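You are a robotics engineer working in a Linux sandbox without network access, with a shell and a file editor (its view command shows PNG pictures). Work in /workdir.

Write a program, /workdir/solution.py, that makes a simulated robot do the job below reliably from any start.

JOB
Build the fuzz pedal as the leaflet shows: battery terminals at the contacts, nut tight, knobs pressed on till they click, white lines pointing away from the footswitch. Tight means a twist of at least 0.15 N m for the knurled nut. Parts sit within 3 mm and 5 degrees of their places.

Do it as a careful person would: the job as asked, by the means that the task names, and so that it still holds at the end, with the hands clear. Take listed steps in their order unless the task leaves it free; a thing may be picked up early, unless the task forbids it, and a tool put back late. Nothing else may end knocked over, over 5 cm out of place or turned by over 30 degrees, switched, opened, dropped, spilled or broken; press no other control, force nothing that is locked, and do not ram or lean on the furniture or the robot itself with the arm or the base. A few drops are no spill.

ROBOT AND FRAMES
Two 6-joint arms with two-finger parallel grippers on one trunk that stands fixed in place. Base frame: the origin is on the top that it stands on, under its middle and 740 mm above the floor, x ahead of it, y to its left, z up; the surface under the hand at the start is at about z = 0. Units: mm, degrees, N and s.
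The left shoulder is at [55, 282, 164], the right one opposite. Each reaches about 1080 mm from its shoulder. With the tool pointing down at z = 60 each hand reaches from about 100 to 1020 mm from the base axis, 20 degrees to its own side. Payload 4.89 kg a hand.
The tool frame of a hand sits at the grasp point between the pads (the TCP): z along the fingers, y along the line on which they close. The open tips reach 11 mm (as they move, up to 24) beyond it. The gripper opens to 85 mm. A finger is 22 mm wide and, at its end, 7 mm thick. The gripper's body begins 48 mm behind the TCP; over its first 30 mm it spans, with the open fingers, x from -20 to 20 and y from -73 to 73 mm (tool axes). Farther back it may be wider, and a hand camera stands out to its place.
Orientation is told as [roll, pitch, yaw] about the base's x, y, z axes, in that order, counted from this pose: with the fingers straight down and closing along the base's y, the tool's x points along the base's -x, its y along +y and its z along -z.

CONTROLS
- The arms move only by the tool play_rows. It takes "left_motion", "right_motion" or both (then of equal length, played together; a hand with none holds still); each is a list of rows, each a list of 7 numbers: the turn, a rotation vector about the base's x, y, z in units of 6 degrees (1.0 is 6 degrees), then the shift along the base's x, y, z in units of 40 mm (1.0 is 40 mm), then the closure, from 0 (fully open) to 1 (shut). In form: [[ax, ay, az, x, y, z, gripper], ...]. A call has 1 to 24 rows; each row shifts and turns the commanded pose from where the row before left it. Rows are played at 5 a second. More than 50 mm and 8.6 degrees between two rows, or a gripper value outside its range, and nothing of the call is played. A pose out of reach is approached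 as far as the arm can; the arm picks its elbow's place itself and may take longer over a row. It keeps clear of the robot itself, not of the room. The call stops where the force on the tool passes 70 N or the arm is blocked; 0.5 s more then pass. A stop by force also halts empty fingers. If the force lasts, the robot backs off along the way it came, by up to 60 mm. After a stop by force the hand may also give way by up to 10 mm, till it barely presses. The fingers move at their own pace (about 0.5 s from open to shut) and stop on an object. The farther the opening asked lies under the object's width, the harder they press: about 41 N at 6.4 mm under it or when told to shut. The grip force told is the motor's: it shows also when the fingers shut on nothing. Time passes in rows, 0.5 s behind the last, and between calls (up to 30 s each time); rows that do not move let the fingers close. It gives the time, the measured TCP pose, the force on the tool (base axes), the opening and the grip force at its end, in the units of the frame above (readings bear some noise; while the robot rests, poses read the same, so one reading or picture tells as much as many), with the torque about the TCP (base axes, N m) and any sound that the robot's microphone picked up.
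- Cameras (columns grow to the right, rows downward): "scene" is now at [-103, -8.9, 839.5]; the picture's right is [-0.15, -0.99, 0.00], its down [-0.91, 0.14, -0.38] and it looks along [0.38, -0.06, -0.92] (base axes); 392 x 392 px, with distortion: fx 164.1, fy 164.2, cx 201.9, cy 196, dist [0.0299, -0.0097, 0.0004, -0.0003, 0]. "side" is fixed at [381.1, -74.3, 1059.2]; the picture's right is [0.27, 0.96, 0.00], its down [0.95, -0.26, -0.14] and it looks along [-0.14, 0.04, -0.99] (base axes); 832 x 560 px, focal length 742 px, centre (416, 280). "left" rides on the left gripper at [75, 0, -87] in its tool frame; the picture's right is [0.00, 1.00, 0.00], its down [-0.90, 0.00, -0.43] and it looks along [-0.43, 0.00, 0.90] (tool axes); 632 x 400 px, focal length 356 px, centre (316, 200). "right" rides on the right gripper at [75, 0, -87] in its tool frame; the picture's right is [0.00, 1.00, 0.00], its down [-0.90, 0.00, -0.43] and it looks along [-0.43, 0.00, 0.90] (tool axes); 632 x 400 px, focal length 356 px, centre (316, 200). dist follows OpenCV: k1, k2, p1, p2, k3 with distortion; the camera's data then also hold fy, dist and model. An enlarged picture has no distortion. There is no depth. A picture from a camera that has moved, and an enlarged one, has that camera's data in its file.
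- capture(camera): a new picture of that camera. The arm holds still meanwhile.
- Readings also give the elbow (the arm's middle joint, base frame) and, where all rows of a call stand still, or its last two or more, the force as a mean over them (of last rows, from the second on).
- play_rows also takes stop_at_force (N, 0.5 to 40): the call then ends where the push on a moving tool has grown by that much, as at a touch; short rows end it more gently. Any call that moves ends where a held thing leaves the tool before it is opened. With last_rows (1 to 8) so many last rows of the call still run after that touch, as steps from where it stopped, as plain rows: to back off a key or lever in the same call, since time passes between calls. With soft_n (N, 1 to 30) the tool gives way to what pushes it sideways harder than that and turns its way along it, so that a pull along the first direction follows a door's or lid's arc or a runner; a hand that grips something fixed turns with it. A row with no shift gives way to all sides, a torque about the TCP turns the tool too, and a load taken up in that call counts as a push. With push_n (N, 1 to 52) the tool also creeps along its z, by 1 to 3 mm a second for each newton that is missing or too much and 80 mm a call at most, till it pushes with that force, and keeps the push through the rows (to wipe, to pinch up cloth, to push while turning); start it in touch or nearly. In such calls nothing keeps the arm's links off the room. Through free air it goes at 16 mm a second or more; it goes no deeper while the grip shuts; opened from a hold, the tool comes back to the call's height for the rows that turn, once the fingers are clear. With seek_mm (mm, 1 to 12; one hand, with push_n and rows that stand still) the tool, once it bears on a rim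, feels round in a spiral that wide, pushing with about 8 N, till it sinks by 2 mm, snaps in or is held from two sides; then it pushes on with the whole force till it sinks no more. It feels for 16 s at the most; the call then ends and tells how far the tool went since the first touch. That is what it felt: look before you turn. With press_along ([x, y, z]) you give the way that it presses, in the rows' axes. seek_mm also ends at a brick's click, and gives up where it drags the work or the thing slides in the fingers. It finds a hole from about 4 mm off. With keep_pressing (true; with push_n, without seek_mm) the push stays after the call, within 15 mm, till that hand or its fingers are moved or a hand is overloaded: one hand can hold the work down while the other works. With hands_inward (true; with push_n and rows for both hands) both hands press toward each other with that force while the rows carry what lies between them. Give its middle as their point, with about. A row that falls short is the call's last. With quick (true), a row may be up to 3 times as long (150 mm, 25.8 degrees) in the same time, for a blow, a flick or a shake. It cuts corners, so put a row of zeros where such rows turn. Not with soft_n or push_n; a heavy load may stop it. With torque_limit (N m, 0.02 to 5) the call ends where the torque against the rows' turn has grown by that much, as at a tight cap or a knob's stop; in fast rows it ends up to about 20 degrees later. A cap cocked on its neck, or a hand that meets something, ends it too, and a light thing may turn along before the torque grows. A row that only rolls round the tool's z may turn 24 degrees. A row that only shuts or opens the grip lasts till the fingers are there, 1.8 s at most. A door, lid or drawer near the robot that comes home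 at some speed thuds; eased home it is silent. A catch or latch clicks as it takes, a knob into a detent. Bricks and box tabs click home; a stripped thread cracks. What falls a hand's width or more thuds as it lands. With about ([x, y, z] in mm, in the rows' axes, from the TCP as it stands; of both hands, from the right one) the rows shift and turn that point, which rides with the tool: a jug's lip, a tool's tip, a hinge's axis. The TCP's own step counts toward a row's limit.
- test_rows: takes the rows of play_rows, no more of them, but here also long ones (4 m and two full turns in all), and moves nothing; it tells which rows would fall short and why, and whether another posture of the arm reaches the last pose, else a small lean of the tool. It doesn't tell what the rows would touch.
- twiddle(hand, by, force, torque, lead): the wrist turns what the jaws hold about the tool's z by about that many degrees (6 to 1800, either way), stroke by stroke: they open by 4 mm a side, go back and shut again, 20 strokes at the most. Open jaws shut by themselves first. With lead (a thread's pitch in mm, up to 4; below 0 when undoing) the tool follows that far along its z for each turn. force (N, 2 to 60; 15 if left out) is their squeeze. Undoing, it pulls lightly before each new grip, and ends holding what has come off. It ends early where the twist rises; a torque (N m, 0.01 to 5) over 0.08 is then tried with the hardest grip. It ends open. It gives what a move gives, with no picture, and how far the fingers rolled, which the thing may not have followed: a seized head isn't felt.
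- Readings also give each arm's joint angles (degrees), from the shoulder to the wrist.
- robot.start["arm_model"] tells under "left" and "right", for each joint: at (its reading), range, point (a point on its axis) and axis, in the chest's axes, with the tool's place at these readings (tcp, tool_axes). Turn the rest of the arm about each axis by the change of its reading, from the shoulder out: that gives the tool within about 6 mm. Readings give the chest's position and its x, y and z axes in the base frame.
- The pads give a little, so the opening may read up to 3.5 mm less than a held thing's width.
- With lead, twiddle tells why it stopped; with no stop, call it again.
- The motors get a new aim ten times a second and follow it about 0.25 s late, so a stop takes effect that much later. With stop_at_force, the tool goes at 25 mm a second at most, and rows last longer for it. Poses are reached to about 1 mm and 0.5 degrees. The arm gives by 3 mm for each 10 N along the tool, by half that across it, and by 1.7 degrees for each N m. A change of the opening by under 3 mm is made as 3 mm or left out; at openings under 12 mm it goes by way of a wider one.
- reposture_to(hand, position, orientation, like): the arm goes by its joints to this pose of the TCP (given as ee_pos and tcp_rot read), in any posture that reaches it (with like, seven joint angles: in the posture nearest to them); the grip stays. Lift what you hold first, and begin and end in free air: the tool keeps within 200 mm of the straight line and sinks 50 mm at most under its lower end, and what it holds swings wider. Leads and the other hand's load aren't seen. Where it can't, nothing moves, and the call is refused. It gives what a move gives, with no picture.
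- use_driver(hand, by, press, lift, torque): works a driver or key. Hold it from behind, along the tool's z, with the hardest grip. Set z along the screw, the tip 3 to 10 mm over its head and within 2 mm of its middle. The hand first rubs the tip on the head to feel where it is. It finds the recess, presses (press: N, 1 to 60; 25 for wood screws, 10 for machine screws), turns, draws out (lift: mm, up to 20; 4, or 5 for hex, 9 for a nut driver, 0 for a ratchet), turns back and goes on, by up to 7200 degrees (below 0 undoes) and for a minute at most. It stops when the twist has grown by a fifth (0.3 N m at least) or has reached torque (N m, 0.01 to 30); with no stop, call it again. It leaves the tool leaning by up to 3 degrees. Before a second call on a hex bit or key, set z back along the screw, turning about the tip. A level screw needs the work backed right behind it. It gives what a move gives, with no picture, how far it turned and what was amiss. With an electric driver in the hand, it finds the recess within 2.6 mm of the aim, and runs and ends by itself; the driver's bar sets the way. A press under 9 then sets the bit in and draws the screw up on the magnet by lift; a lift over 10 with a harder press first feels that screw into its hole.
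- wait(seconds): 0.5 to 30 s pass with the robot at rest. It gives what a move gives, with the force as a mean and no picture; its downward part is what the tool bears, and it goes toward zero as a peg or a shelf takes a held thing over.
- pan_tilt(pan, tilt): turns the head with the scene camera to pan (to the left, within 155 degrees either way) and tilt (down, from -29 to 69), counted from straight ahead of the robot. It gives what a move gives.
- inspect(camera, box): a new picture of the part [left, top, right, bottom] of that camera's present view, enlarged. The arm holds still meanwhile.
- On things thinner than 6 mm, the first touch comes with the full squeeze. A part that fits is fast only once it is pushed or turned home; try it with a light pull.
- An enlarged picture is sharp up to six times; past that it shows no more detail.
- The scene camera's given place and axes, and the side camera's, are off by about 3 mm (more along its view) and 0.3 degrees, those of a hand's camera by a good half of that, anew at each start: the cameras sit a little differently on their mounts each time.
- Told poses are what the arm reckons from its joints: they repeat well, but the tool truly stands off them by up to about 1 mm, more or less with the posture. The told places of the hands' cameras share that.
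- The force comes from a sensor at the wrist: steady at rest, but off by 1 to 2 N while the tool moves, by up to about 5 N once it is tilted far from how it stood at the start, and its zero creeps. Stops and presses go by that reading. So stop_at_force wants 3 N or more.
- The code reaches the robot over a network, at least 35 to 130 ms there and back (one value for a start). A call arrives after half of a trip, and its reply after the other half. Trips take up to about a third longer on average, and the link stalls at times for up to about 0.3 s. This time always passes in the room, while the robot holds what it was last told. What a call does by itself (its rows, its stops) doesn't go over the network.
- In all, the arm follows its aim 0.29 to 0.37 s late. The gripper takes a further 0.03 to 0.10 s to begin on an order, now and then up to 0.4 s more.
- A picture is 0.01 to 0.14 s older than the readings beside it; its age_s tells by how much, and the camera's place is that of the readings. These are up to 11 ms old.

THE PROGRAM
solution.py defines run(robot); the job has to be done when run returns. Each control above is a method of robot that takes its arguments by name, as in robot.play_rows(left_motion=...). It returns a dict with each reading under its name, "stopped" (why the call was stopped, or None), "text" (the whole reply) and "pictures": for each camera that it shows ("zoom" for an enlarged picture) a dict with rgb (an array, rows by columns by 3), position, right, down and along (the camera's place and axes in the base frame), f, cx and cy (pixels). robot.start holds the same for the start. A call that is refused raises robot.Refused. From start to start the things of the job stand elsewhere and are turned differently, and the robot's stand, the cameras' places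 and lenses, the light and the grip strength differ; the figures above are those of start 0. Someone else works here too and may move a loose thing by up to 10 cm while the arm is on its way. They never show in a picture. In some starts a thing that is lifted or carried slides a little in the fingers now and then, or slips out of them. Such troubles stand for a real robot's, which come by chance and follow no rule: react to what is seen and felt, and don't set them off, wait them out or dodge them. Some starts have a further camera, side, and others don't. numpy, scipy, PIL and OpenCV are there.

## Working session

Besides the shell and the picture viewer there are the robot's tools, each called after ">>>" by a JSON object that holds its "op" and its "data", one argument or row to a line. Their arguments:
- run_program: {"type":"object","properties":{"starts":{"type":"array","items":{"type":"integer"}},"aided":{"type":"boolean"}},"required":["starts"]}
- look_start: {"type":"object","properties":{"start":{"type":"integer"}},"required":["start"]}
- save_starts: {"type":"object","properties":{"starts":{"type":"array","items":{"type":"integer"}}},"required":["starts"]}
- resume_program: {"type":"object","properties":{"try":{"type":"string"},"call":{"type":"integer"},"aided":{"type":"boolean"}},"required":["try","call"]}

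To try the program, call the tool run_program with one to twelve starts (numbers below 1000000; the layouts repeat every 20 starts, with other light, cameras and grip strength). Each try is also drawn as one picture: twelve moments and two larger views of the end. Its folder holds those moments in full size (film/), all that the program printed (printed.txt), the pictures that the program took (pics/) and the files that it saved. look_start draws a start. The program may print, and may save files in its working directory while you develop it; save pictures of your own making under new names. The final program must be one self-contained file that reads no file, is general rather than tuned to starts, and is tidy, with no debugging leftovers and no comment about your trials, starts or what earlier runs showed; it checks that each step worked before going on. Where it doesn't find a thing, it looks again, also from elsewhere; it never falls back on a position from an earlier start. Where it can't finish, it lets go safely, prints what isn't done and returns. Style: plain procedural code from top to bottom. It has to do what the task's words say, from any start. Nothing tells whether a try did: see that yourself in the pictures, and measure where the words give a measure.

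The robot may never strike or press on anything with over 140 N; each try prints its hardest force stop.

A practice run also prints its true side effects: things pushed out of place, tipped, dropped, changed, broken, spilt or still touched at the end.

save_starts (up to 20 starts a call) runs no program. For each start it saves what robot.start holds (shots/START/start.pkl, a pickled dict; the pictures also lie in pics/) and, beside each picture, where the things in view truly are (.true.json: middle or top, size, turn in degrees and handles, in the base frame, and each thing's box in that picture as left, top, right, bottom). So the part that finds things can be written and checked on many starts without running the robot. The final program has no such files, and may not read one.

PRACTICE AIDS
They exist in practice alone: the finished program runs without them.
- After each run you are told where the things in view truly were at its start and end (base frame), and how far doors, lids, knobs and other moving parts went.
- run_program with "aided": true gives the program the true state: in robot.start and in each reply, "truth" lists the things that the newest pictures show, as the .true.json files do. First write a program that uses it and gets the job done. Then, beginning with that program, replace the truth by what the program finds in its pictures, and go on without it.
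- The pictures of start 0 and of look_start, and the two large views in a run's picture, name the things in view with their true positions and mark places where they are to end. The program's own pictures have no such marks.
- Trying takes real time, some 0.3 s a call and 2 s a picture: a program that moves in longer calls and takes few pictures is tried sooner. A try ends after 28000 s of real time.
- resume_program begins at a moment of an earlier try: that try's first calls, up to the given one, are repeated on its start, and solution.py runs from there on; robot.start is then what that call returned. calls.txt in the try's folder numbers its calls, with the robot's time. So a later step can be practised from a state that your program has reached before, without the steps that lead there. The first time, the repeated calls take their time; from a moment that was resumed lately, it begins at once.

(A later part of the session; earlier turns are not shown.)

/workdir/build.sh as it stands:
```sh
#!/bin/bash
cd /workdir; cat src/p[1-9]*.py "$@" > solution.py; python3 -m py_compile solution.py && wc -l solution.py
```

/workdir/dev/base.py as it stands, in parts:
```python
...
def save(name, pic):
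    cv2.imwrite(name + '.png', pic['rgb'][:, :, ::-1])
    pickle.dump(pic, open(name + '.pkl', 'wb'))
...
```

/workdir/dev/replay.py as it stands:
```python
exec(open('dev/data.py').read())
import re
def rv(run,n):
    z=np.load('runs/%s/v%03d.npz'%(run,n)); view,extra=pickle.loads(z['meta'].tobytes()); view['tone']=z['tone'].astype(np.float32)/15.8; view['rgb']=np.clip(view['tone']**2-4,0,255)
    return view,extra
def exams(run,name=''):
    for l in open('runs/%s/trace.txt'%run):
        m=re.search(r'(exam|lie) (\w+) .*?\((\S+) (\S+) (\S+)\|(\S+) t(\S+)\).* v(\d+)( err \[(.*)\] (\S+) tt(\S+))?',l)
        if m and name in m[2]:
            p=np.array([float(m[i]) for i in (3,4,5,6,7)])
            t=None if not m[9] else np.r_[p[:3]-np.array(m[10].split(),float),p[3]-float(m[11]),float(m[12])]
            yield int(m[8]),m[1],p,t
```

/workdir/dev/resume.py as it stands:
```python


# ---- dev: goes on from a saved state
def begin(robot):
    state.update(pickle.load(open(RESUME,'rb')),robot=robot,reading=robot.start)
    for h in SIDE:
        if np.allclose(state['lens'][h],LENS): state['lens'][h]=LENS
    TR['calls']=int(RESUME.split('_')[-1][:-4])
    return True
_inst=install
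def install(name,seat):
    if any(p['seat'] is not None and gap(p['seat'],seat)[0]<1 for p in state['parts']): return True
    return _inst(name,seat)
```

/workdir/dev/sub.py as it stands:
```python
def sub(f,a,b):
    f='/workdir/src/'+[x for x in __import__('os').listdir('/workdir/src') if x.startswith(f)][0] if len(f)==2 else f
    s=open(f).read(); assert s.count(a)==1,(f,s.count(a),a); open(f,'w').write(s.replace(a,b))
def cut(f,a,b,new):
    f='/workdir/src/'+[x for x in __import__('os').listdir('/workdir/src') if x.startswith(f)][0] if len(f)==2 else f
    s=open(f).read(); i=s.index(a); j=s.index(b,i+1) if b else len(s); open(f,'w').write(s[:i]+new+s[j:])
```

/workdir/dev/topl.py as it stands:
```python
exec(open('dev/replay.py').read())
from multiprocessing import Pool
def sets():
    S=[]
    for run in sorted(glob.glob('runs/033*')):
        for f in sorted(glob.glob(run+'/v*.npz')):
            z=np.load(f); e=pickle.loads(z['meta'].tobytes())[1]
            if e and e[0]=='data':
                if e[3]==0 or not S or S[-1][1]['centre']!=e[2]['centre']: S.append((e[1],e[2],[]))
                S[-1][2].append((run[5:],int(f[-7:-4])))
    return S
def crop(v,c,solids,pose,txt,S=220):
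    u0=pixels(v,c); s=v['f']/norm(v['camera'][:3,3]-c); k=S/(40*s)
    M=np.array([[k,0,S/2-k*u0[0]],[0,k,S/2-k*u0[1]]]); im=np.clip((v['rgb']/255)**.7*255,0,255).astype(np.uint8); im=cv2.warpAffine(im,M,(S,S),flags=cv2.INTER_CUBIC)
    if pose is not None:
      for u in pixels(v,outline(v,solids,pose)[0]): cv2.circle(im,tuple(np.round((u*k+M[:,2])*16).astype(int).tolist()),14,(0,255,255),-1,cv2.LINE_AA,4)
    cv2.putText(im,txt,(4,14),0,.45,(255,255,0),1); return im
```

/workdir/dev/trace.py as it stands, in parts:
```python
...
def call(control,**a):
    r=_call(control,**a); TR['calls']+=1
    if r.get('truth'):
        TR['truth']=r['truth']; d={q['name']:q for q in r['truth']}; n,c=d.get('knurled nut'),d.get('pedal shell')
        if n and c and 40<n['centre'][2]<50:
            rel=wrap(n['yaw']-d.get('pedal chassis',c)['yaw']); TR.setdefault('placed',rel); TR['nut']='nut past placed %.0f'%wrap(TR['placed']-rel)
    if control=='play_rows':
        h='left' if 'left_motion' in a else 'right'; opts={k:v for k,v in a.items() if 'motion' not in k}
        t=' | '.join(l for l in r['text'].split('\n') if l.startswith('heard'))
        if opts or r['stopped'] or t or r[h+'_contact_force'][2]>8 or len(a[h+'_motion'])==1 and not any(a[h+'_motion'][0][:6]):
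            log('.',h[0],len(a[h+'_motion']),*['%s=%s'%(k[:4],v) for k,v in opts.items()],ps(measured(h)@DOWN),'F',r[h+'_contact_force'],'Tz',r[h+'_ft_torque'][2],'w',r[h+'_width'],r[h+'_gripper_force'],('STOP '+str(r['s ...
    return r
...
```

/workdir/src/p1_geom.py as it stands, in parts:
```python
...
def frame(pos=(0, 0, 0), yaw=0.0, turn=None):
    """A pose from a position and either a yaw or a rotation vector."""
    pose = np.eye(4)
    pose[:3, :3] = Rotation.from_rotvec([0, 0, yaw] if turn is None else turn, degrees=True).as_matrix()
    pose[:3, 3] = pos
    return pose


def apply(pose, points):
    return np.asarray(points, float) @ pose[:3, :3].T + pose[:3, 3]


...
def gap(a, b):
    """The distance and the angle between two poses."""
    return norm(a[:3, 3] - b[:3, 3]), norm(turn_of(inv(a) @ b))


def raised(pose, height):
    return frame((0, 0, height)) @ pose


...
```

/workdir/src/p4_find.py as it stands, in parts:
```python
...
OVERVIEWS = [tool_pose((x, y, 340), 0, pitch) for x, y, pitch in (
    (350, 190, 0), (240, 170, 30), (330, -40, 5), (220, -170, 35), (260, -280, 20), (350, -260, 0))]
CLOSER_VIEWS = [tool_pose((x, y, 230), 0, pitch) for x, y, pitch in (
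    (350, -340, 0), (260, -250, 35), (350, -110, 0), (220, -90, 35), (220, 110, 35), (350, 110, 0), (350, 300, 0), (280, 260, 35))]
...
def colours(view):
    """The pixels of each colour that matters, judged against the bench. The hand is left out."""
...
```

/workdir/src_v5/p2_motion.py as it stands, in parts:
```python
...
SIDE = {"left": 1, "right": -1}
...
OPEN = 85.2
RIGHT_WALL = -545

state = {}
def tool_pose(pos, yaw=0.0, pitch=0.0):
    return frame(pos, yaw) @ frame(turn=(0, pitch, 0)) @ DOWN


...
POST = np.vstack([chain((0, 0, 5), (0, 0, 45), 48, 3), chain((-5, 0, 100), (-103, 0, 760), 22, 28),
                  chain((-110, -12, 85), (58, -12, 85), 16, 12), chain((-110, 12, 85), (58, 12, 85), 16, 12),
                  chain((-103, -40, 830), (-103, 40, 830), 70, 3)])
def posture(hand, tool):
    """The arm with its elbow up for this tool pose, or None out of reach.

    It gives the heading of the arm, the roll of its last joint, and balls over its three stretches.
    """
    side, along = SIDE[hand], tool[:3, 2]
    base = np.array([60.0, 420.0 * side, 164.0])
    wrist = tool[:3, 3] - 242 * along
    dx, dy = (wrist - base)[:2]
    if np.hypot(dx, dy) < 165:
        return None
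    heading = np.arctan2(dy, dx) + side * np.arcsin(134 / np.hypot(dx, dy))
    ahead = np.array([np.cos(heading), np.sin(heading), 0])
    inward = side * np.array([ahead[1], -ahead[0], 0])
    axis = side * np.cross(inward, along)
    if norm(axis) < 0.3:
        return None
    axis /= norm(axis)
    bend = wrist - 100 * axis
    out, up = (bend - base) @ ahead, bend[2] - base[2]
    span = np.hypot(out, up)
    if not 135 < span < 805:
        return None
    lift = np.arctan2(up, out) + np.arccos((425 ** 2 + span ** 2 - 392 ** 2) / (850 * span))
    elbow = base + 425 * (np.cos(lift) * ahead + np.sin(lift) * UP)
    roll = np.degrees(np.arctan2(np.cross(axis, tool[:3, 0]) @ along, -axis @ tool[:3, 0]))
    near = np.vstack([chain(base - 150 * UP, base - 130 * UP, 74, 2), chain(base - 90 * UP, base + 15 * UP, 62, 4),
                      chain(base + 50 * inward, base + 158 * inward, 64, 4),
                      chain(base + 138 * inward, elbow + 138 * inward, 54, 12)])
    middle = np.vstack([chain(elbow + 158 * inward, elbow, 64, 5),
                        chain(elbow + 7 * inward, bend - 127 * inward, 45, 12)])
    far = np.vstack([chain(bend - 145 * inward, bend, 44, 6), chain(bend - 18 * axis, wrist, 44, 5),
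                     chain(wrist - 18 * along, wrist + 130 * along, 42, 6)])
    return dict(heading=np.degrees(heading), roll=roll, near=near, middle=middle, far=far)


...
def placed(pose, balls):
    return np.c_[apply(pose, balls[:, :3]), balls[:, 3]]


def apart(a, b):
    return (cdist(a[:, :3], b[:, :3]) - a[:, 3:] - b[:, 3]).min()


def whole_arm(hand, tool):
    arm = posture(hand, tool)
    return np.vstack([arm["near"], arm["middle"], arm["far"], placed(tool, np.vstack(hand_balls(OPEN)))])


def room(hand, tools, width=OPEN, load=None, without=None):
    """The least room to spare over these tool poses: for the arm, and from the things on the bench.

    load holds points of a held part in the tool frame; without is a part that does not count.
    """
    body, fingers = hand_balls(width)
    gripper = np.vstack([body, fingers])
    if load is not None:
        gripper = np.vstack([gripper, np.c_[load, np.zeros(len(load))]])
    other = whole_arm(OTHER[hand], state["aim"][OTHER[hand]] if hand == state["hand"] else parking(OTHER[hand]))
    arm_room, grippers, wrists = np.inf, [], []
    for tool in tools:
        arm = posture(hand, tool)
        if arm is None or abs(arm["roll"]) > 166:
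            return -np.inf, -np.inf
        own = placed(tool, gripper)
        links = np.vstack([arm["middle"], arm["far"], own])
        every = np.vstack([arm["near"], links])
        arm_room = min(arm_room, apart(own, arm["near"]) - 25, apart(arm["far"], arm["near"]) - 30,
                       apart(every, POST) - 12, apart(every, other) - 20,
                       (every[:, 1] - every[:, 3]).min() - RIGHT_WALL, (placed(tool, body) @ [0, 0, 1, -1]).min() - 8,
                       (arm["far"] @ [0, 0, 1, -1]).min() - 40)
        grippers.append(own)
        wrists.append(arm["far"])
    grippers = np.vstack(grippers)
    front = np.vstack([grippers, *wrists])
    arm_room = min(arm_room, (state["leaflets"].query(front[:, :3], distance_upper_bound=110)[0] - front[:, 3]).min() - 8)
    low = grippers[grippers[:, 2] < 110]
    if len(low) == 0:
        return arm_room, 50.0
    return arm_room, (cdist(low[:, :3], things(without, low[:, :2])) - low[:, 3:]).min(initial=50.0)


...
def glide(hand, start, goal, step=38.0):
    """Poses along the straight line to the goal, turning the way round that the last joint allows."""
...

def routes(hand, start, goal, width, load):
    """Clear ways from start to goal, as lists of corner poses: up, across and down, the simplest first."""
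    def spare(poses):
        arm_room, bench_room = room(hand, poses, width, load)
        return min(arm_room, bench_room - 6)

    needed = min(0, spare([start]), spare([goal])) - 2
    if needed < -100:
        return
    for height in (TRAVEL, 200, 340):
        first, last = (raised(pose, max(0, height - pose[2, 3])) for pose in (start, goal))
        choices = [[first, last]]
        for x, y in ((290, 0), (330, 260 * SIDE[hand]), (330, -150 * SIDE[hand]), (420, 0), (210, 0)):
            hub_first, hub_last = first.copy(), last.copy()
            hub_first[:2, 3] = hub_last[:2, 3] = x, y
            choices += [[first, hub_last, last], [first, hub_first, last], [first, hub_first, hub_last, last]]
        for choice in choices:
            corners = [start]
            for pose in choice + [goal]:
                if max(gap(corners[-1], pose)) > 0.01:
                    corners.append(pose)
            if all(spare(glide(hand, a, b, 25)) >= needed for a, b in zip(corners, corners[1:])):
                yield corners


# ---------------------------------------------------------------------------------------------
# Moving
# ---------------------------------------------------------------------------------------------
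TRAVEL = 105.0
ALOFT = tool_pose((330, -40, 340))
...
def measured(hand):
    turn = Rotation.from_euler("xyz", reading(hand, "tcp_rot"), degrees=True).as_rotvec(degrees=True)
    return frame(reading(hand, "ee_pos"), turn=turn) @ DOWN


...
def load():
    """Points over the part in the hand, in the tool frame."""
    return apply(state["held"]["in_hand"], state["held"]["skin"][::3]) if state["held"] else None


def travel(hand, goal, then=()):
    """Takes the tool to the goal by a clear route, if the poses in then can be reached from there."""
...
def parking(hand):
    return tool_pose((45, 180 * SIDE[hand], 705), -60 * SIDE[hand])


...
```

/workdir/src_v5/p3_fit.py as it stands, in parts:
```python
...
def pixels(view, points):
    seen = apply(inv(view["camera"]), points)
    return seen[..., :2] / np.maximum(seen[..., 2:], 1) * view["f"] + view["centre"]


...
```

```bash
cd /workdir; grep -E "exam nut" runs/038_start51/trace.txt | sed -n '1,12p' | cut -c1-150; cat > /tmp/t4.py <<'EOF'
exec(open('dev/topl.py').read())
ims=[]
for run,ns in (('038_start51',[181,182,191,192,193,197,198,206,207,212,213,221,222]),('038_start47',[144,145,146,149,150])):
  for n in ns:
    v,e=rv(run,n)
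    if e is None or e[1]['name']!='nut': continue
    c=e[2] if e[0]=='study' else apply(e[2][0],(0,0,5))
    ims.append(crop(v,np.array(c,float),None,None,'%s %d'%(run[-2:],n),300))
ims+=[ims[0]*0]*(-len(ims)%6)
Image.fromarray(np.vstack([np.hstack(ims[i:i+6]) for i in range(0,len(ims),6)])).save('/tmp/a.png')
EOF
python3 /tmp/t4.py
```

```text
624   exam nut share 0.91 score 0.93 (422.2 242.6 0.0|0.0 t0.0) n140  moved 1.3 0.0  v182 err [ 0.2 -0.4 -0.5] 66.0 tt0
628   exam nut share 0.84 score 0.93 (422.4 242.9 0.0|0.0 t0.0) n140  moved 0.3 0.0  v183 err [ 0.4 -0.1 -0.5] 66.0 tt0
630   exam nut share 0.90 score 0.89 (422.7 242.9 0.0|0.0 t0.0) n134  moved 0.4 0.0  v184 err [ 0.7 -0.1 -0.5] 66.0 tt0
678   exam nut share 0.96 score 0.93 (294.4 86.6 -0.0|60.0 t0.0) n140  moved 0.3 0.0  v197 err [-0.6  0.6 -0.5] -7.0 tt180
682   exam nut share 0.96 score 0.93 (294.1 86.8 -0.0|60.0 t0.0) n140  moved 0.4 0.0  v198 err [-0.9  0.8 -0.5] -7.0 tt180
684   exam nut share 1.00 score 0.92 (294.4 87.2 -0.0|60.0 t0.0) n114  moved 0.4 0.0  v199 err [-0.6  0.2 -0.5] -7.0 tt180
732   exam nut share 0.84 score 0.93 (264.4 77.4 0.0|30.0 t0.0) n140  moved 0.4 0.0  v212 err [ 0.4  0.4 -0.5] -18.0 tt180
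736   exam nut share 0.83 score 0.93 (264.3 77.3 0.0|30.0 t0.0) n140  moved 0.1 0.0  v213 err [ 0.3  0.3 -0.5] -18.0 tt180
738   exam nut share 0.88 score 0.92 (264.5 77.4 0.0|30.0 t0.0) n114  moved 0.2 0.0  v214 err [ 0.5 -0.6 -0.5] -17.0 tt180
743   exam nut share 0.96 score 0.46 (215.4 20.7 108.8|16.1 t0.1) n114 held moved 0.2 0.0  v216 err [ 0.4 -0.3  0.3] -16.9 tt180
746   exam nut share 0.90 score 0.56 (207.9 0.8 68.5|16.2 t0.1) n114 held moved 0.1 0.0  v217 err [-0.1 -0.2  0. ] -16.8 tt180
756   exam nut share 0.78 score 0.32 (208.1 1.5 38.7|16.5 t0.0) n125  moved 5.2 0.0  v220 err [ 0.1 -0.5  0.2] -16.5 tt180
```

View /tmp/a.png

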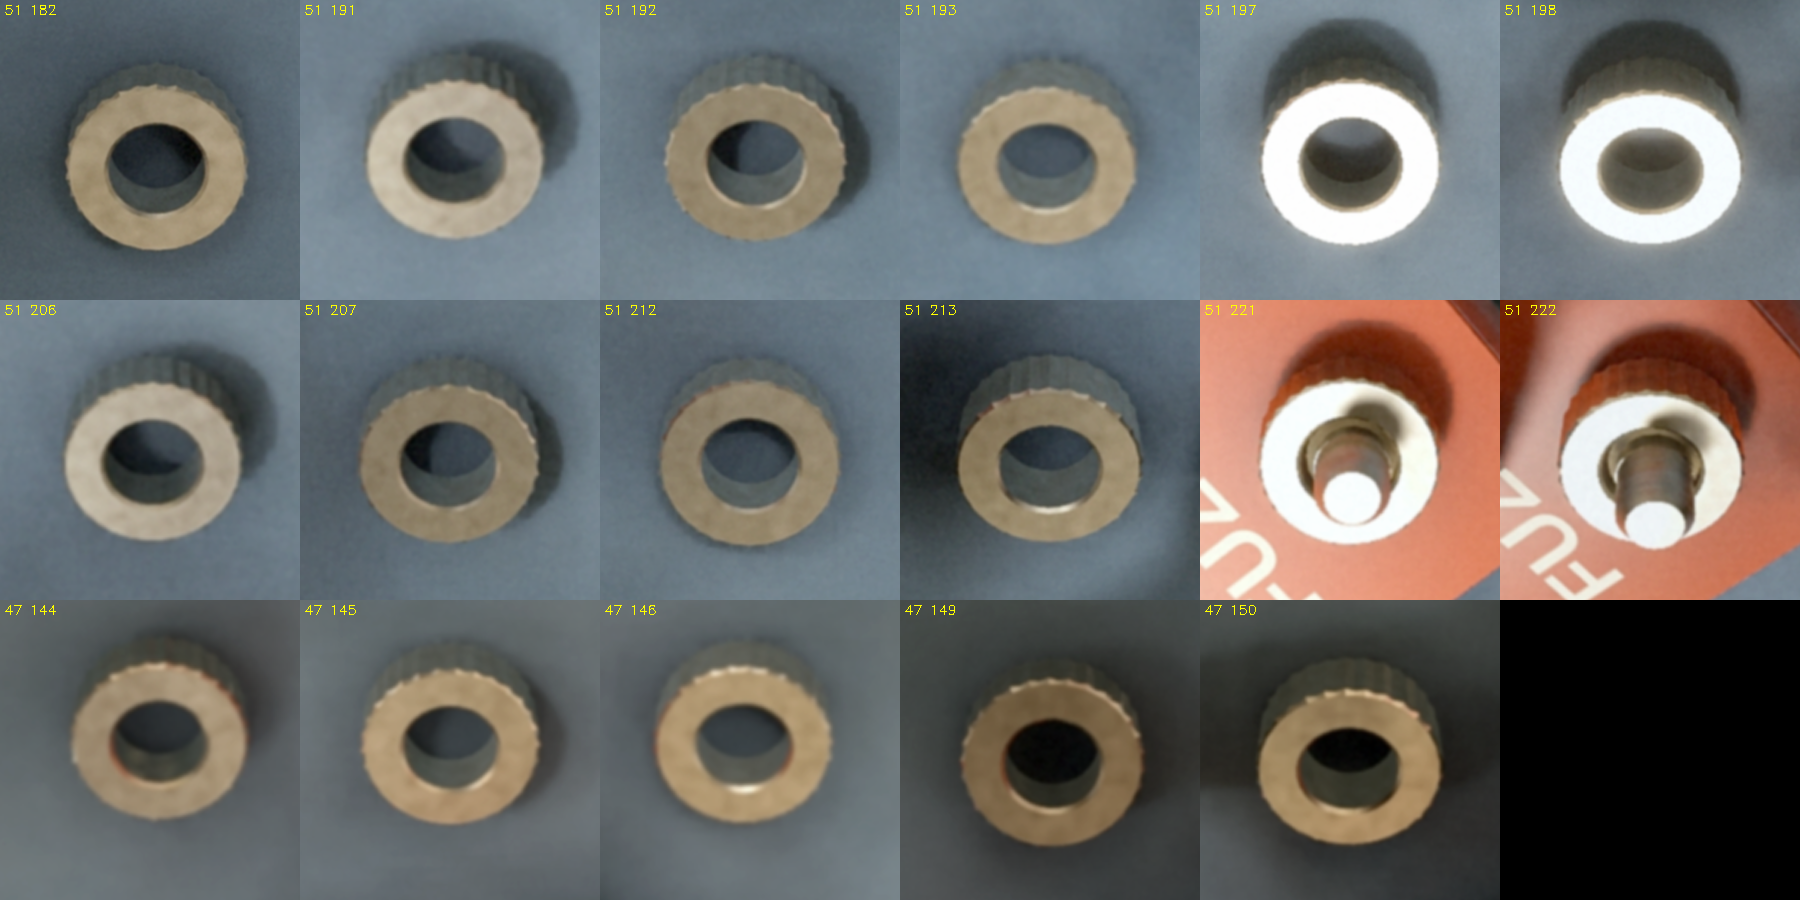

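```bash
cd /workdir; awk '$1>=116 && $1<=168' runs/038_start51/trace.txt | grep -v in_reach | cut -c1-130 | head -30; ls runs/038_start51/state*; cat > /tmp/t5.py <<'EOF'
exec(open('dev/replay.py').read())
run='038_start51'; ims=[]
for n in range(37,43):
    v=rv(run,n)[0]; im=np.clip((v['rgb']/255)**.7*255,0,255).astype(np.uint8); m=colours(v)
    im2=im.copy(); im2[m['pale']]=(255,0,255)
    cv2.circle(im2,tuple(pixels(v,np.array([204,-89,9.])).astype(int).tolist()),35,(255,255,0),1)
    ims.append(im2)
Image.fromarray(np.vstack([np.hstack(ims[i:i+3]) for i in range(0,6,3)])).save('/tmp/a.png')
EOF
python3 /tmp/t5.py
```

```text
116   > put_down right (210.0 -90.0 4.5|153.7 t20.0) t=132
119    . r 12 stop=4 (213.5 -92.8 25.3|-26.0 t44.8) F [-3.1, 3.8, 3.5] Tz 0.12 w 50.8 32.9 STOP stopped in row 11 (right hand): th
121   > put_aside right t=142
121  > hunt right battery t=142
124   whole v037
127   whole v038
130   whole v039
133   whole v040
136   whole v041
139   whole v042
139   < travel right (238.3 -80.0 150.0|-150.0 t0.0) = False
144   . r 8 (177.1 -52.9 149.1|-64.2 t0.4) F [-0.5, 0.1, 0.7] Tz -0.01 w 66.7 0.0 STOP stopped in row 6 (right hand): the arm was 
144   < travel right (151.7 -80.0 150.0|-30.0 t0.0) = False
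146   . r 12 (173.2 -66.0 146.2|-48.4 t0.7) F [0.7, 0.4, 0.8] Tz 0.01 w 66.7 0.1 STOP stopped in row 4 (right hand): the arm was b
146   < travel right (151.7 -130.0 150.0|30.0 t0.0) = False
148   . r 18 (174.3 -70.9 143.7|-41.1 t1.3) F [0.3, 0.1, 0.8] Tz 0.0 w 66.7 0.0 STOP stopped in row 3 (right hand): the arm was bl
148   < travel right (195.0 -155.0 150.0|90.0 t0.0) = False
151   . r 5 (238.6 -128.7 150.5|149.9 t0.7) F [0.6, -0.4, 0.5] Tz 0.0 w 66.7 0.1 STOP stopped in row 5 (right hand): the arm was b
151   < travel right (238.3 -130.0 150.0|150.0 t0.0) = False
163   . r 8 (155.2 -55.2 146.2|-6.2 t0.5) F [0.8, 1.9, 0.6] Tz 0.0 w 66.7 0.1 STOP stopped in row 5 (right hand): the arm was bloc
163   < travel right (154.7 -85.0 150.0|30.0 t0.0) = False
165   . r 13 (159.5 -59.6 144.8|2.1 t0.9) F [0.2, 0.9, 0.8] Tz 0.02 w 66.7 0.1 STOP stopped in row 3 (right hand): the arm was blo
165   < travel right (198.0 -110.0 150.0|90.0 t0.0) = False
168   study battery [198. -60.  84.] 0.13 (199.6 -33.9 69.7|-178.1 t66.3) v043 v046 cpu 24 err [ 2.2 50.  63.6] 28.9 tt0
168   < travel right (442.3 34.0 150.0|-150.0 t0.0) = False
runs/038_start51/state_1058.pkl
runs/038_start51/state_1111.pkl
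runs/038_start51/state_1165.pkl
runs/038_start51/state_121.pkl
runs/038_start51/state_288.pkl
runs/038_start51/state_341.pkl
runs/038_start51/state_424.pkl
runs/038_start51/state_503.pkl
runs/038_start51/state_552.pkl
runs/038_start51/state_636.pkl
runs/038_start51/state_66.pkl
runs/038_start51/state_690.pkl
```

View /tmp/a.png

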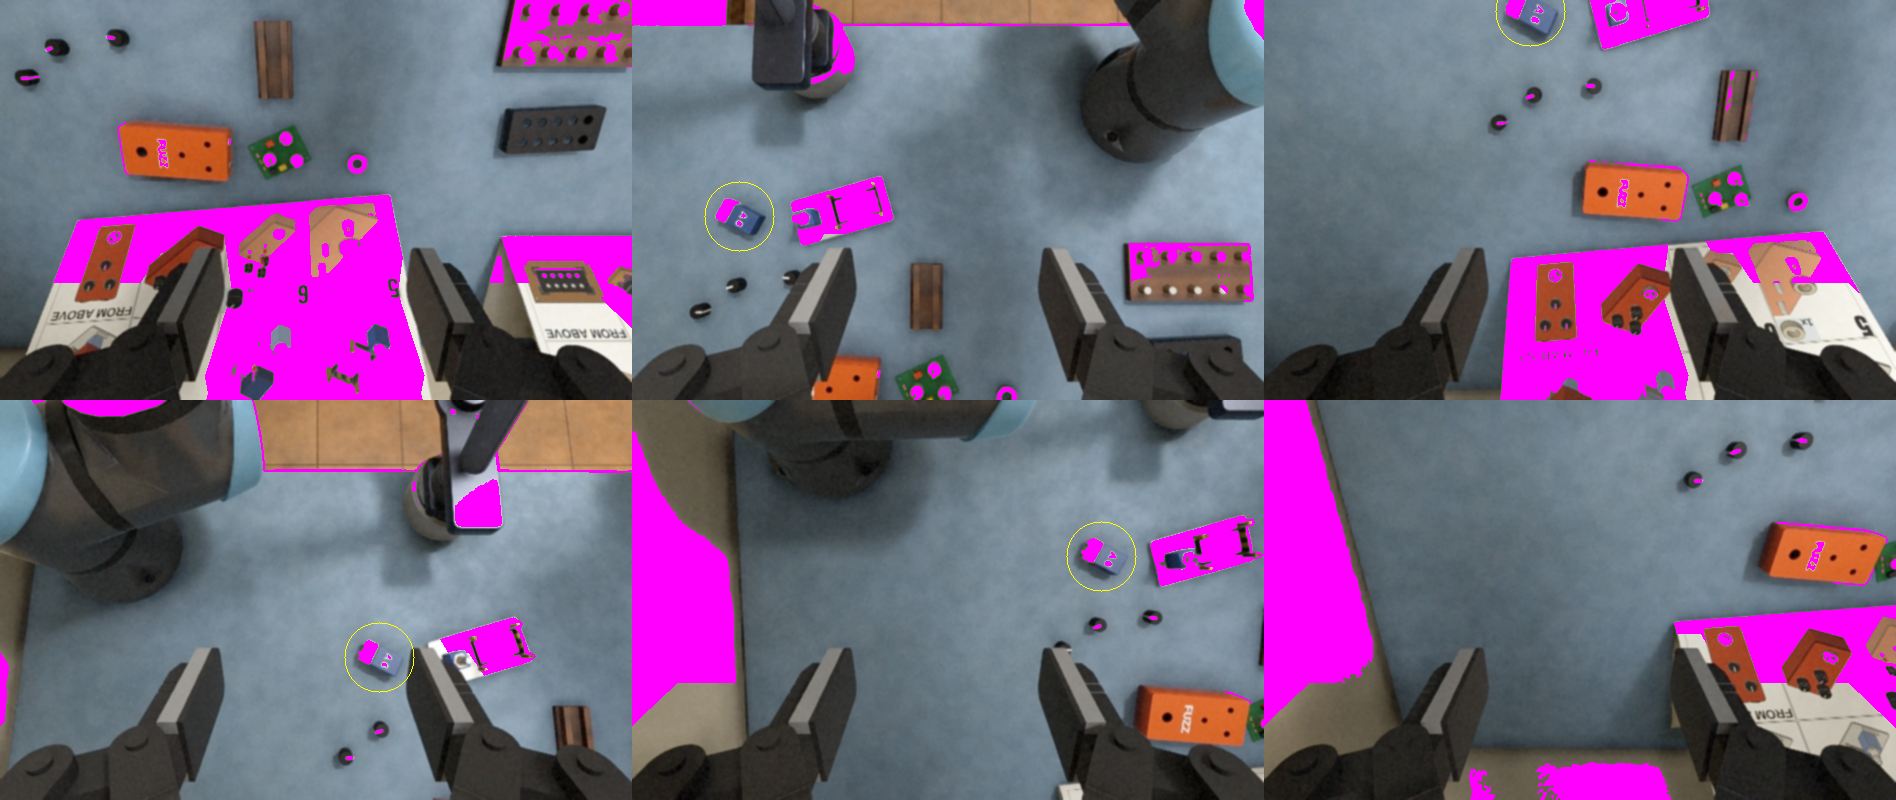

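```bash
cd /workdir; grep -h "was blocked" runs/038_*/trace.txt runs/037*/trace.txt runs/035*/trace.txt | cut -c1-200 | head; grep -n -i "blocked" -r runs/038_start51/*.txt | grep -v trace | head -5 | cut -c1-300; sed -n 139,152p runs/038_start51/calls.txt; ls runs/038_start51 | grep -v "^v\|state"
```

```text
144   . r 8 (177.1 -52.9 149.1|-64.2 t0.4) F [-0.5, 0.1, 0.7] Tz -0.01 w 66.7 0.0 STOP stopped in row 6 (right hand): the arm was blocked (forearm  
146   . r 12 (173.2 -66.0 146.2|-48.4 t0.7) F [0.7, 0.4, 0.8] Tz 0.01 w 66.7 0.1 STOP stopped in row 4 (right hand): the arm was blocked (forearm  
148   . r 18 (174.3 -70.9 143.7|-41.1 t1.3) F [0.3, 0.1, 0.8] Tz 0.0 w 66.7 0.0 STOP stopped in row 3 (right hand): the arm was blocked (forearm  
151   . r 5 (238.6 -128.7 150.5|149.9 t0.7) F [0.6, -0.4, 0.5] Tz 0.0 w 66.7 0.1 STOP stopped in row 5 (right hand): the arm was blocked (forearm  
163   . r 8 (155.2 -55.2 146.2|-6.2 t0.5) F [0.8, 1.9, 0.6] Tz 0.0 w 66.7 0.1 STOP stopped in row 5 (right hand): the arm was blocked (forearm  
165   . r 13 (159.5 -59.6 144.8|2.1 t0.9) F [0.2, 0.9, 0.8] Tz 0.02 w 66.7 0.1 STOP stopped in row 3 (right hand): the arm was blocked (forearm  
100   . l 16 (617.4 -228.1 149.1|-106.7 t0.1) F [0.2, 0.2, 0.3] Tz -0.01 w 29.9 0.0 STOP stopped in row 16 (left hand): the arm was blocked (forearm  
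933  . r 9 (162.6 -93.7 101.7|-6.0 t0.4) F [-0.8, -0.3, 0.3] Tz 0.01 w 32.8 0.0 STOP stopped in row 6 (right hand): the arm was blocked (forearm  
935  . r 14 (163.9 -96.0 102.2|-3.3 t1.1) F [-0.6, -0.2, 0.1] Tz 0.01 w 32.8 0.1 STOP stopped in row 4 (right hand): the arm was blocked (forearm  
139 153.4 s capture
140 154.4 s test_rows
141 158.1 s play_rows
142 158.1 s inspect
143 158.2 s test_rows
144 160.5 s play_rows
145 160.6 s test_rows
146 161.9 s play_rows
147 161.9 s test_rows
148 163.0 s play_rows
149 163.1 s test_rows
150 168.6 s play_rows
151 170.6 s play_rows
152 170.6 s test_rows
calls.txt
film
film.png
pics
printed.txt
solution.py
trace.txt
```

```bash
cd /workdir; cat > /tmp/t6.py <<'EOF'
exec(open('dev/replay.py').read())
state.update(pickle.load(open('runs/038_start51/state_121.pkl','rb')))
np.set_printoptions(precision=0,suppress=True)
for p,yaw in (((177.1,-52.9,149.1),-64.2),((173.2,-66,146.2),-48.4),((238.6,-128.7,150.5),149.9),((155.2,-55.2,146.2),-6.2),((162.6,-93.7,101.7),-6)):
    t=tool_pose(p,yaw); a=posture('right',t); ev=np.vstack([a['near'],a['middle'],a['far']])
    print(p,room('right',[t],66)[0].round(),'wall',(ev[:,1]-ev[:,3]).min().round(),'post',apart(a['middle'],POST).round(),apart(a['far'],POST).round(),'other',apart(a['middle'],whole_arm('left',state['aim']['left'])).round(),a['middle'][4],a['middle'][-1])
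print(state['aim']['left'][:3,3])
EOF
python3 /tmp/t6.py; sed -i "s/str(r\['stopped'\])\[:60\]/str(r['stopped'])[11:150]/" dev/trace.py; cat > dev/x9.py <<'EOF'


RESUME='/workdir/runs/038_start51/state_121.pkl'
def run(robot):
    begin(robot); state['aim']['right']=measured('right')
    for yaw in (-90,-30):
        print(travel('right',tool_pose((195,-105,150),yaw)@frame((50,0,0)))); print(state['reading']['text'])
    for c in ('scene','left','right'): robot.capture(camera=c)
EOF
./build.sh dev/trace.py dev/resume.py dev/x9.py
```

```text
(177.1, -52.9, 149.1) -3.0 wall -548.0 post 268.0 143.0 other 468.0 [  10. -484.  581.   64.] [ 215. -210.  391.   45.]
(173.2, -66, 146.2) -14.0 wall -559.0 post 272.0 146.0 other 477.0 [  -0. -495.  578.   64.] [ 209. -224.  388.   45.]
(238.6, -128.7, 150.5) -18.0 wall -563.0 post 291.0 207.0 other 491.0 [ -52. -499.  566.   64.] [ 231. -290.  392.   45.]
(155.2, -55.2, 146.2) -12.0 wall -557.0 post 257.0 126.0 other 464.0 [   8. -493.  579.   64.] [ 201. -210.  388.   45.]
(162.6, -93.7, 101.7) -15.0 wall -560.0 post 276.0 127.0 other 505.0 [  -5. -496.  577.   64.] [ 194. -252.  344.   45.]
[ 45. 180. 705.]
1663 solution.py
```

>>> {"op": "resume_program", "data": {
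  "try": "038_start51",
  "call": 139,
  "aided": true
}}

```text
start 51: the program ran to its end; ended at 160 s after 7 calls; force stops 0; side effects: none; picture: runs/039_start51/film.png
truly, at the start (base frame, mm): pedal chassis middle [197.0, 38.0, 29.0], turned 16.0 degrees; block battery middle [51.0, 213.0, 9.0], turned -162.0 degrees; circuit board middle [411.0, 146.0, 15.0], turned 25.0 degrees; pedal shell middle [402.0, 28.0, 16.0], turned -5.0 degrees; knurled nut middle [422.0, 243.0, 5.0], turned -66.0 degrees; pointer knob middle [320.0, -133.0, 8.0], turned 1.0 degrees; pointer knob middle [289.0, -90.0, 8.0], turned -162.0 degrees; pointer knob middle [280.0, -21.0, 8.0], turned 173.0 degrees; pedal leaflet middle [581.0, 88.0, 133.0], turned -85.0 degrees; pickup cover middle [378.0, 470.0, 10.0], turned -87.0 degrees; steel pole middle [293.0, 410.0, 17.0], turned -90.0 degrees; steel pole middle [293.0, 440.0, 17.0], turned -90.0 degrees; steel pole middle [293.0, 470.0, 17.0], turned -90.0 degrees; pickup leaflet middle [627.0, 660.0, 133.0], turned -90.0 degrees; steel pole middle [293.0, 500.0, 17.0], turned -90.0 degrees; steel pole middle [293.0, 530.0, 17.0], turned -90.0 degrees
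truly, at the end (base frame, mm): pedal chassis middle [197.0, 38.0, 29.0], turned 16.0 degrees; block battery middle [204.0, -89.0, 9.0], turned 153.0 degrees; circuit board middle [411.0, 146.0, 15.0], turned 25.0 degrees; pedal shell middle [402.0, 28.0, 16.0], turned -5.0 degrees; knurled nut middle [422.0, 243.0, 5.0], turned -66.0 degrees; pointer knob middle [320.0, -133.0, 8.0], turned 1.0 degrees; pointer knob middle [289.0, -90.0, 8.0], turned -162.0 degrees; pointer knob middle [280.0, -21.0, 8.0], turned 173.0 degrees; board rest middle [303.0, 145.0, 8.0], turned -90.0 degrees; pedal leaflet middle [581.0, 88.0, 133.0], turned -85.0 degrees
True
clock: 157.1
left_ee_pos: [45.6, 179.4, 705.3]
left_tcp_rot: [0.0, -0.1, -60.3]
left_contact_force: [-2.0, -0.5, -0.8]
left_ft_torque: [0.08, -0.27, 0.01]
left_width: 85.1
left_gripper_force: 0.0
left_joint angles: [59.6, -7.1, 0.0, 29.8, 22.9, 90.0, -0.7]
left_elbow: [28.0, 461.0, 586.0]
right_ee_pos: [194.7, -55.7, 148.8]
right_tcp_rot: [0.1, -0.2, -90.3]
right_contact_force: [0.4, -0.1, 0.7]
right_ft_torque: [0.02, 0.07, -0.01]
right_width: 66.7
right_gripper_force: 0.0
right_joint angles: [49.6, -10.5, 0.0, 129.6, 119.1, 90.2, 139.9]
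right_elbow: [4.9, -474.0, 582.0]
right joints allow a turn about the tool's z of: [30.0, -310.0]
chest position: [-0.0, -0.0, 164.1]
chest axes: [[1.0, 0.0, 0.0], [0.0, 1.0, 0.0], [0.0, 0.0, 1.0]]
False
clock: 159.5
left_ee_pos: [45.7, 179.5, 705.3]
left_tcp_rot: [0.0, -0.1, -60.3]
left_contact_force: [-1.5, -0.3, -0.7]
left_ft_torque: [0.05, -0.2, -0.01]
left_width: 85.1
left_gripper_force: 0.1
left_joint angles: [59.7, -7.0, 0.0, 29.8, 22.9, 90.0, -0.6]
left_elbow: [28.0, 461.0, 586.0]
right_ee_pos: [177.0, -53.4, 148.0]
right_tcp_rot: [-0.1, -0.4, -64.2]
right_contact_force: [0.4, 0.2, 1.2]
right_ft_torque: [-0.02, 0.02, 0.01]
right_width: 66.7
right_gripper_force: 0.1
right_joint angles: [52.1, -10.8, 0.0, 130.0, 118.9, 90.3, 116.3]
right_elbow: [5.0, -478.9, 581.0]
right joints allow a turn about the tool's z of: [50.0, -290.0]
the right forearm leant on something, up to 58 N
chest position: [-0.0, -0.0, 164.1]
chest axes: [[1.0, 0.0, 0.0], [0.0, 1.0, 0.0], [0.0, 0.0, 1.0]]
hardest press of base, trunk or arm so far: 49 N
stops so far: 1
stopped in row 6 (right hand): the arm was blocked (forearm on something outside); the commanded pose is now the measured one
```

```bash
cd /workdir; cat > /tmp/e6.py <<'EOF'
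exec(open('dev/sub.py').read())
sub('p2','RIGHT_WALL = -545','RIGHT_WALL = -540')
sub('p2','''    It gives the heading of the arm, the roll of its last joint, and balls over its three stretches.
''','''    It gives the heading of the arm, the roll of its last joint, balls over its three stretches, and
    the slack that is left to the limits within which it moves well.
''')
sub('p2','if np.hypot(dx, dy) < 165:','if np.hypot(dx, dy) < 150:')
sub('p2','''    if norm(axis) < 0.3:
        return None
    axis /= norm(axis)
''','''    square = norm(axis)
    axis /= square + 1e-9
''')
sub('p2','if not 135 < span < 805:','if not 120 < span < 815:')
sub('p2','''    return dict(heading=np.degrees(heading), roll=roll, near=near, middle=middle, far=far)''','''    slack = 4 * min(np.hypot(dx, dy) - 165, 100 * (square - 0.3), span - 135, 805 - span, 166 - abs(roll))
    return dict(heading=np.degrees(heading), roll=roll, near=near, middle=middle, far=far, slack=slack)''')
cut('p2','    arm_room, grippers, wrists = np.inf','    low = grippers[','''    arm_room, grippers, forearms = np.inf, [], []
    for tool in tools:
        arm = posture(hand, tool)
        if arm is None:
            return -np.inf, -np.inf
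        own = placed(tool, gripper)
        every = np.vstack([arm["near"], arm["middle"], arm["far"], own])
        arm_room = min(arm_room, arm["slack"], apart(own, arm["near"]) - 25, apart(arm["far"], arm["near"]) - 30,
                       apart(every, POST) - 12, apart(every, other) - 20,
                       (every[:, 1] - every[:, 3]).min() - RIGHT_WALL, (placed(tool, body) @ [0, 0, 1, -1]).min() - 8,
                       (arm["far"] @ [0, 0, 1, -1]).min() - 40)
        grippers.append(own)
        forearms += [arm["middle"], arm["far"]]
    grippers = np.vstack(grippers)
    front = np.vstack([grippers, *forearms])
    margins = front[:, 3] + np.minimum(front[:, 2] / 4, 10)
    arm_room = min(arm_room, (state["leaflets"].query(front[:, :3], distance_upper_bound=110)[0] - margins).min())
''')
cut('p2','def routes(','# -----','''def routes(hand, start, goal, width, load):
    """Clear ways from start to goal, as lists of corner poses: up, across and down, the simplest first.

    A way may come about as near to things as its ends do, but the arm must have room at the goal.
    """
    at_start, at_goal = (room(hand, [pose], width, load) for pose in (start, goal))
    if at_goal[0] < -3:
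        return
    needed = np.min([(0, 6), at_start, at_goal], axis=0) - 2
    hanging = 0 if load is None else max(-(load @ pose[2, :3]).min() for pose in (start, goal))
    for height in (TRAVEL + max(0, hanging - 35), 200, 340):
        first, last = (raised(pose, max(0, height - pose[2, 3])) for pose in (start, goal))
        choices = [[first, last]]
        for x, y in ((290, 0), (330, 260 * SIDE[hand]), (330, -150 * SIDE[hand]), (420, 0), (210, 0)):
            hub_first, hub_last = first.copy(), last.copy()
            hub_first[:2, 3] = hub_last[:2, 3] = x, y
            choices += [[first, hub_last, last], [first, hub_first, last], [first, hub_first, hub_last, last]]
        for choice in choices + [[first, ALOFT, last]]:
            corners = [start]
            for pose in choice + [goal]:
                if max(gap(corners[-1], pose)) > 0.01:
                    corners.append(pose)
            if all(np.all(room(hand, glide(hand, a, b, 25), width, load) >= needed) for a, b in zip(corners, corners[1:])):
                yield corners


''')
EOF
python3 /tmp/e6.py; cat > /tmp/t7.py <<'EOF'
exec(open('dev/replay.py').read())
state.update(pickle.load(open('runs/038_start51/state_1165.pkl','rb')))
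state['hand']='right'; state['aim']={h:parking(h) for h in SIDE}
print(room('right',[parking('right')]),room('right',[ALOFT]))
for yaw in (16.7,136.7,-43):
    g=tool_pose((178,10,139.5),yaw); t=time.time()
    r=next(routes('right',parking('right'),g,37,None),None); print(room('right',[g],37),r and [c[:3,3].round() for c in r],time.time()-t)
    for a,b in ((parking('right'),ALOFT),(ALOFT,g)):
        r=next(routes('right',a,b,37,None),None); print('  ',r and [c[:3,3].round() for c in r])
for o in OVERVIEWS+CLOSER_VIEWS: print(o[:3,3],[round(room(h,[o])[0]) for h in SIDE if not state.update(hand=h)])
EOF
python3 /tmp/t7.py; cat dev/plan.py | head -40
```

```text
(np.float64(10.661592616044913), 50.0) (np.float64(28.05415430576619), 50.0)
(np.float64(46.0), 50.0) None 0.40776538848876953
   [array([  45., -180.,  705.]), array([ 330., -260.,  705.]), array([330., -40., 340.])]
   [array([330., -40., 340.]), array([178.,  10., 140.])]
(np.float64(46.0), 50.0) None 0.4245595932006836
   [array([  45., -180.,  705.]), array([ 330., -260.,  705.]), array([330., -40., 340.])]
   [array([330., -40., 340.]), array([178.,  10., 140.])]
(np.float64(46.0), 50.0) None 0.41933774948120117
   [array([  45., -180.,  705.]), array([ 330., -260.,  705.]), array([330., -40., 340.])]
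   [array([330., -40., 340.]), array([178.,  10., 140.])]
[350. 190. 340.] [171, 46]
[240. 170. 340.] [172, 46]
[330. -40. 340.] [188, 37]
[ 220. -170.  340.] [124, 19]
[ 260. -280.  340.] [74, 46]
[ 350. -260.  340.] [85, 40]
[ 350. -340.  230.] [57, 33]
[ 260. -250.  230.] [96, 45]
[ 350. -110.  230.] [151, 21]
[220. -90. 230.] [153, 37]
[220. 110. 230.] [171, 46]
[350. 110. 230.] [182, 46]
[350. 300. 230.] [149, 46]
[280. 260. 230.] [134, 46]
exec(open('dev/data.py').read())
np.set_printoptions(precision=2,suppress=True,linewidth=170)
def load_layout(L):
    parts=[]
    for q in truth_of(L):
        if q['name'] in NAMES:
            p=new_part(NAMES[q['name']]); p['pose']=frame((*q['centre'][:2],0),q['yaw']); parts.append(p)
            if p['name']=='board' and q['tilt']>5: p['pose']=raised(p['pose'],8)
    state.update(parts=parts,pedal=[p for p in parts if p['name']=='chassis'][0],hand='left',held=None,clutter=np.zeros((0,3)),leaflets=cKDTree([(2000,0,0)]),
                 aim={h:parking(h) for h in SIDE},lens=dict.fromkeys(SIDE,LENS),width=dict.fromkeys(SIDE,OPEN),misses=[])
    chart(views_of(L)); return parts
if __name__=='__main__':
  for L in map(int,sys.argv[1:]):
    parts=load_layout(L); out=[]
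    for name,seat in STEPS:
        c=[p for p in parts if p['name']==name and p['pose'] is not None]
        if not c: out.append(name+':none'); continue
        w=[(p,plans(p,state['pedal']['pose']@seat,GRIPS[name])) for p in c]; p,pl=max(w,key=lambda a:len(a[1])>0)
        s='%s:%d%s'%(name,len(pl),pl[0][0][0] if pl else '')
        if not pl:
            s+='!(%d,%d,%d) shift %d'%(*p['pose'][:2,3],yaw_of(p['pose']),sum(len(plans(p,frame((300,0,0),y),leaning(GRIPS[name]))) for y in range(0,360,90)))
        if name=='nut' and pl: s+=' turn%d'%len(free_turn(pl[0][0],seat))
        out.append(s); mount(p,seat)
    print(L,'ped(%d,%d,%d)'%(*state['pedal']['pose'][:2,3],yaw_of(state['pedal']['pose'])),' '.join(out),flush=True)
```

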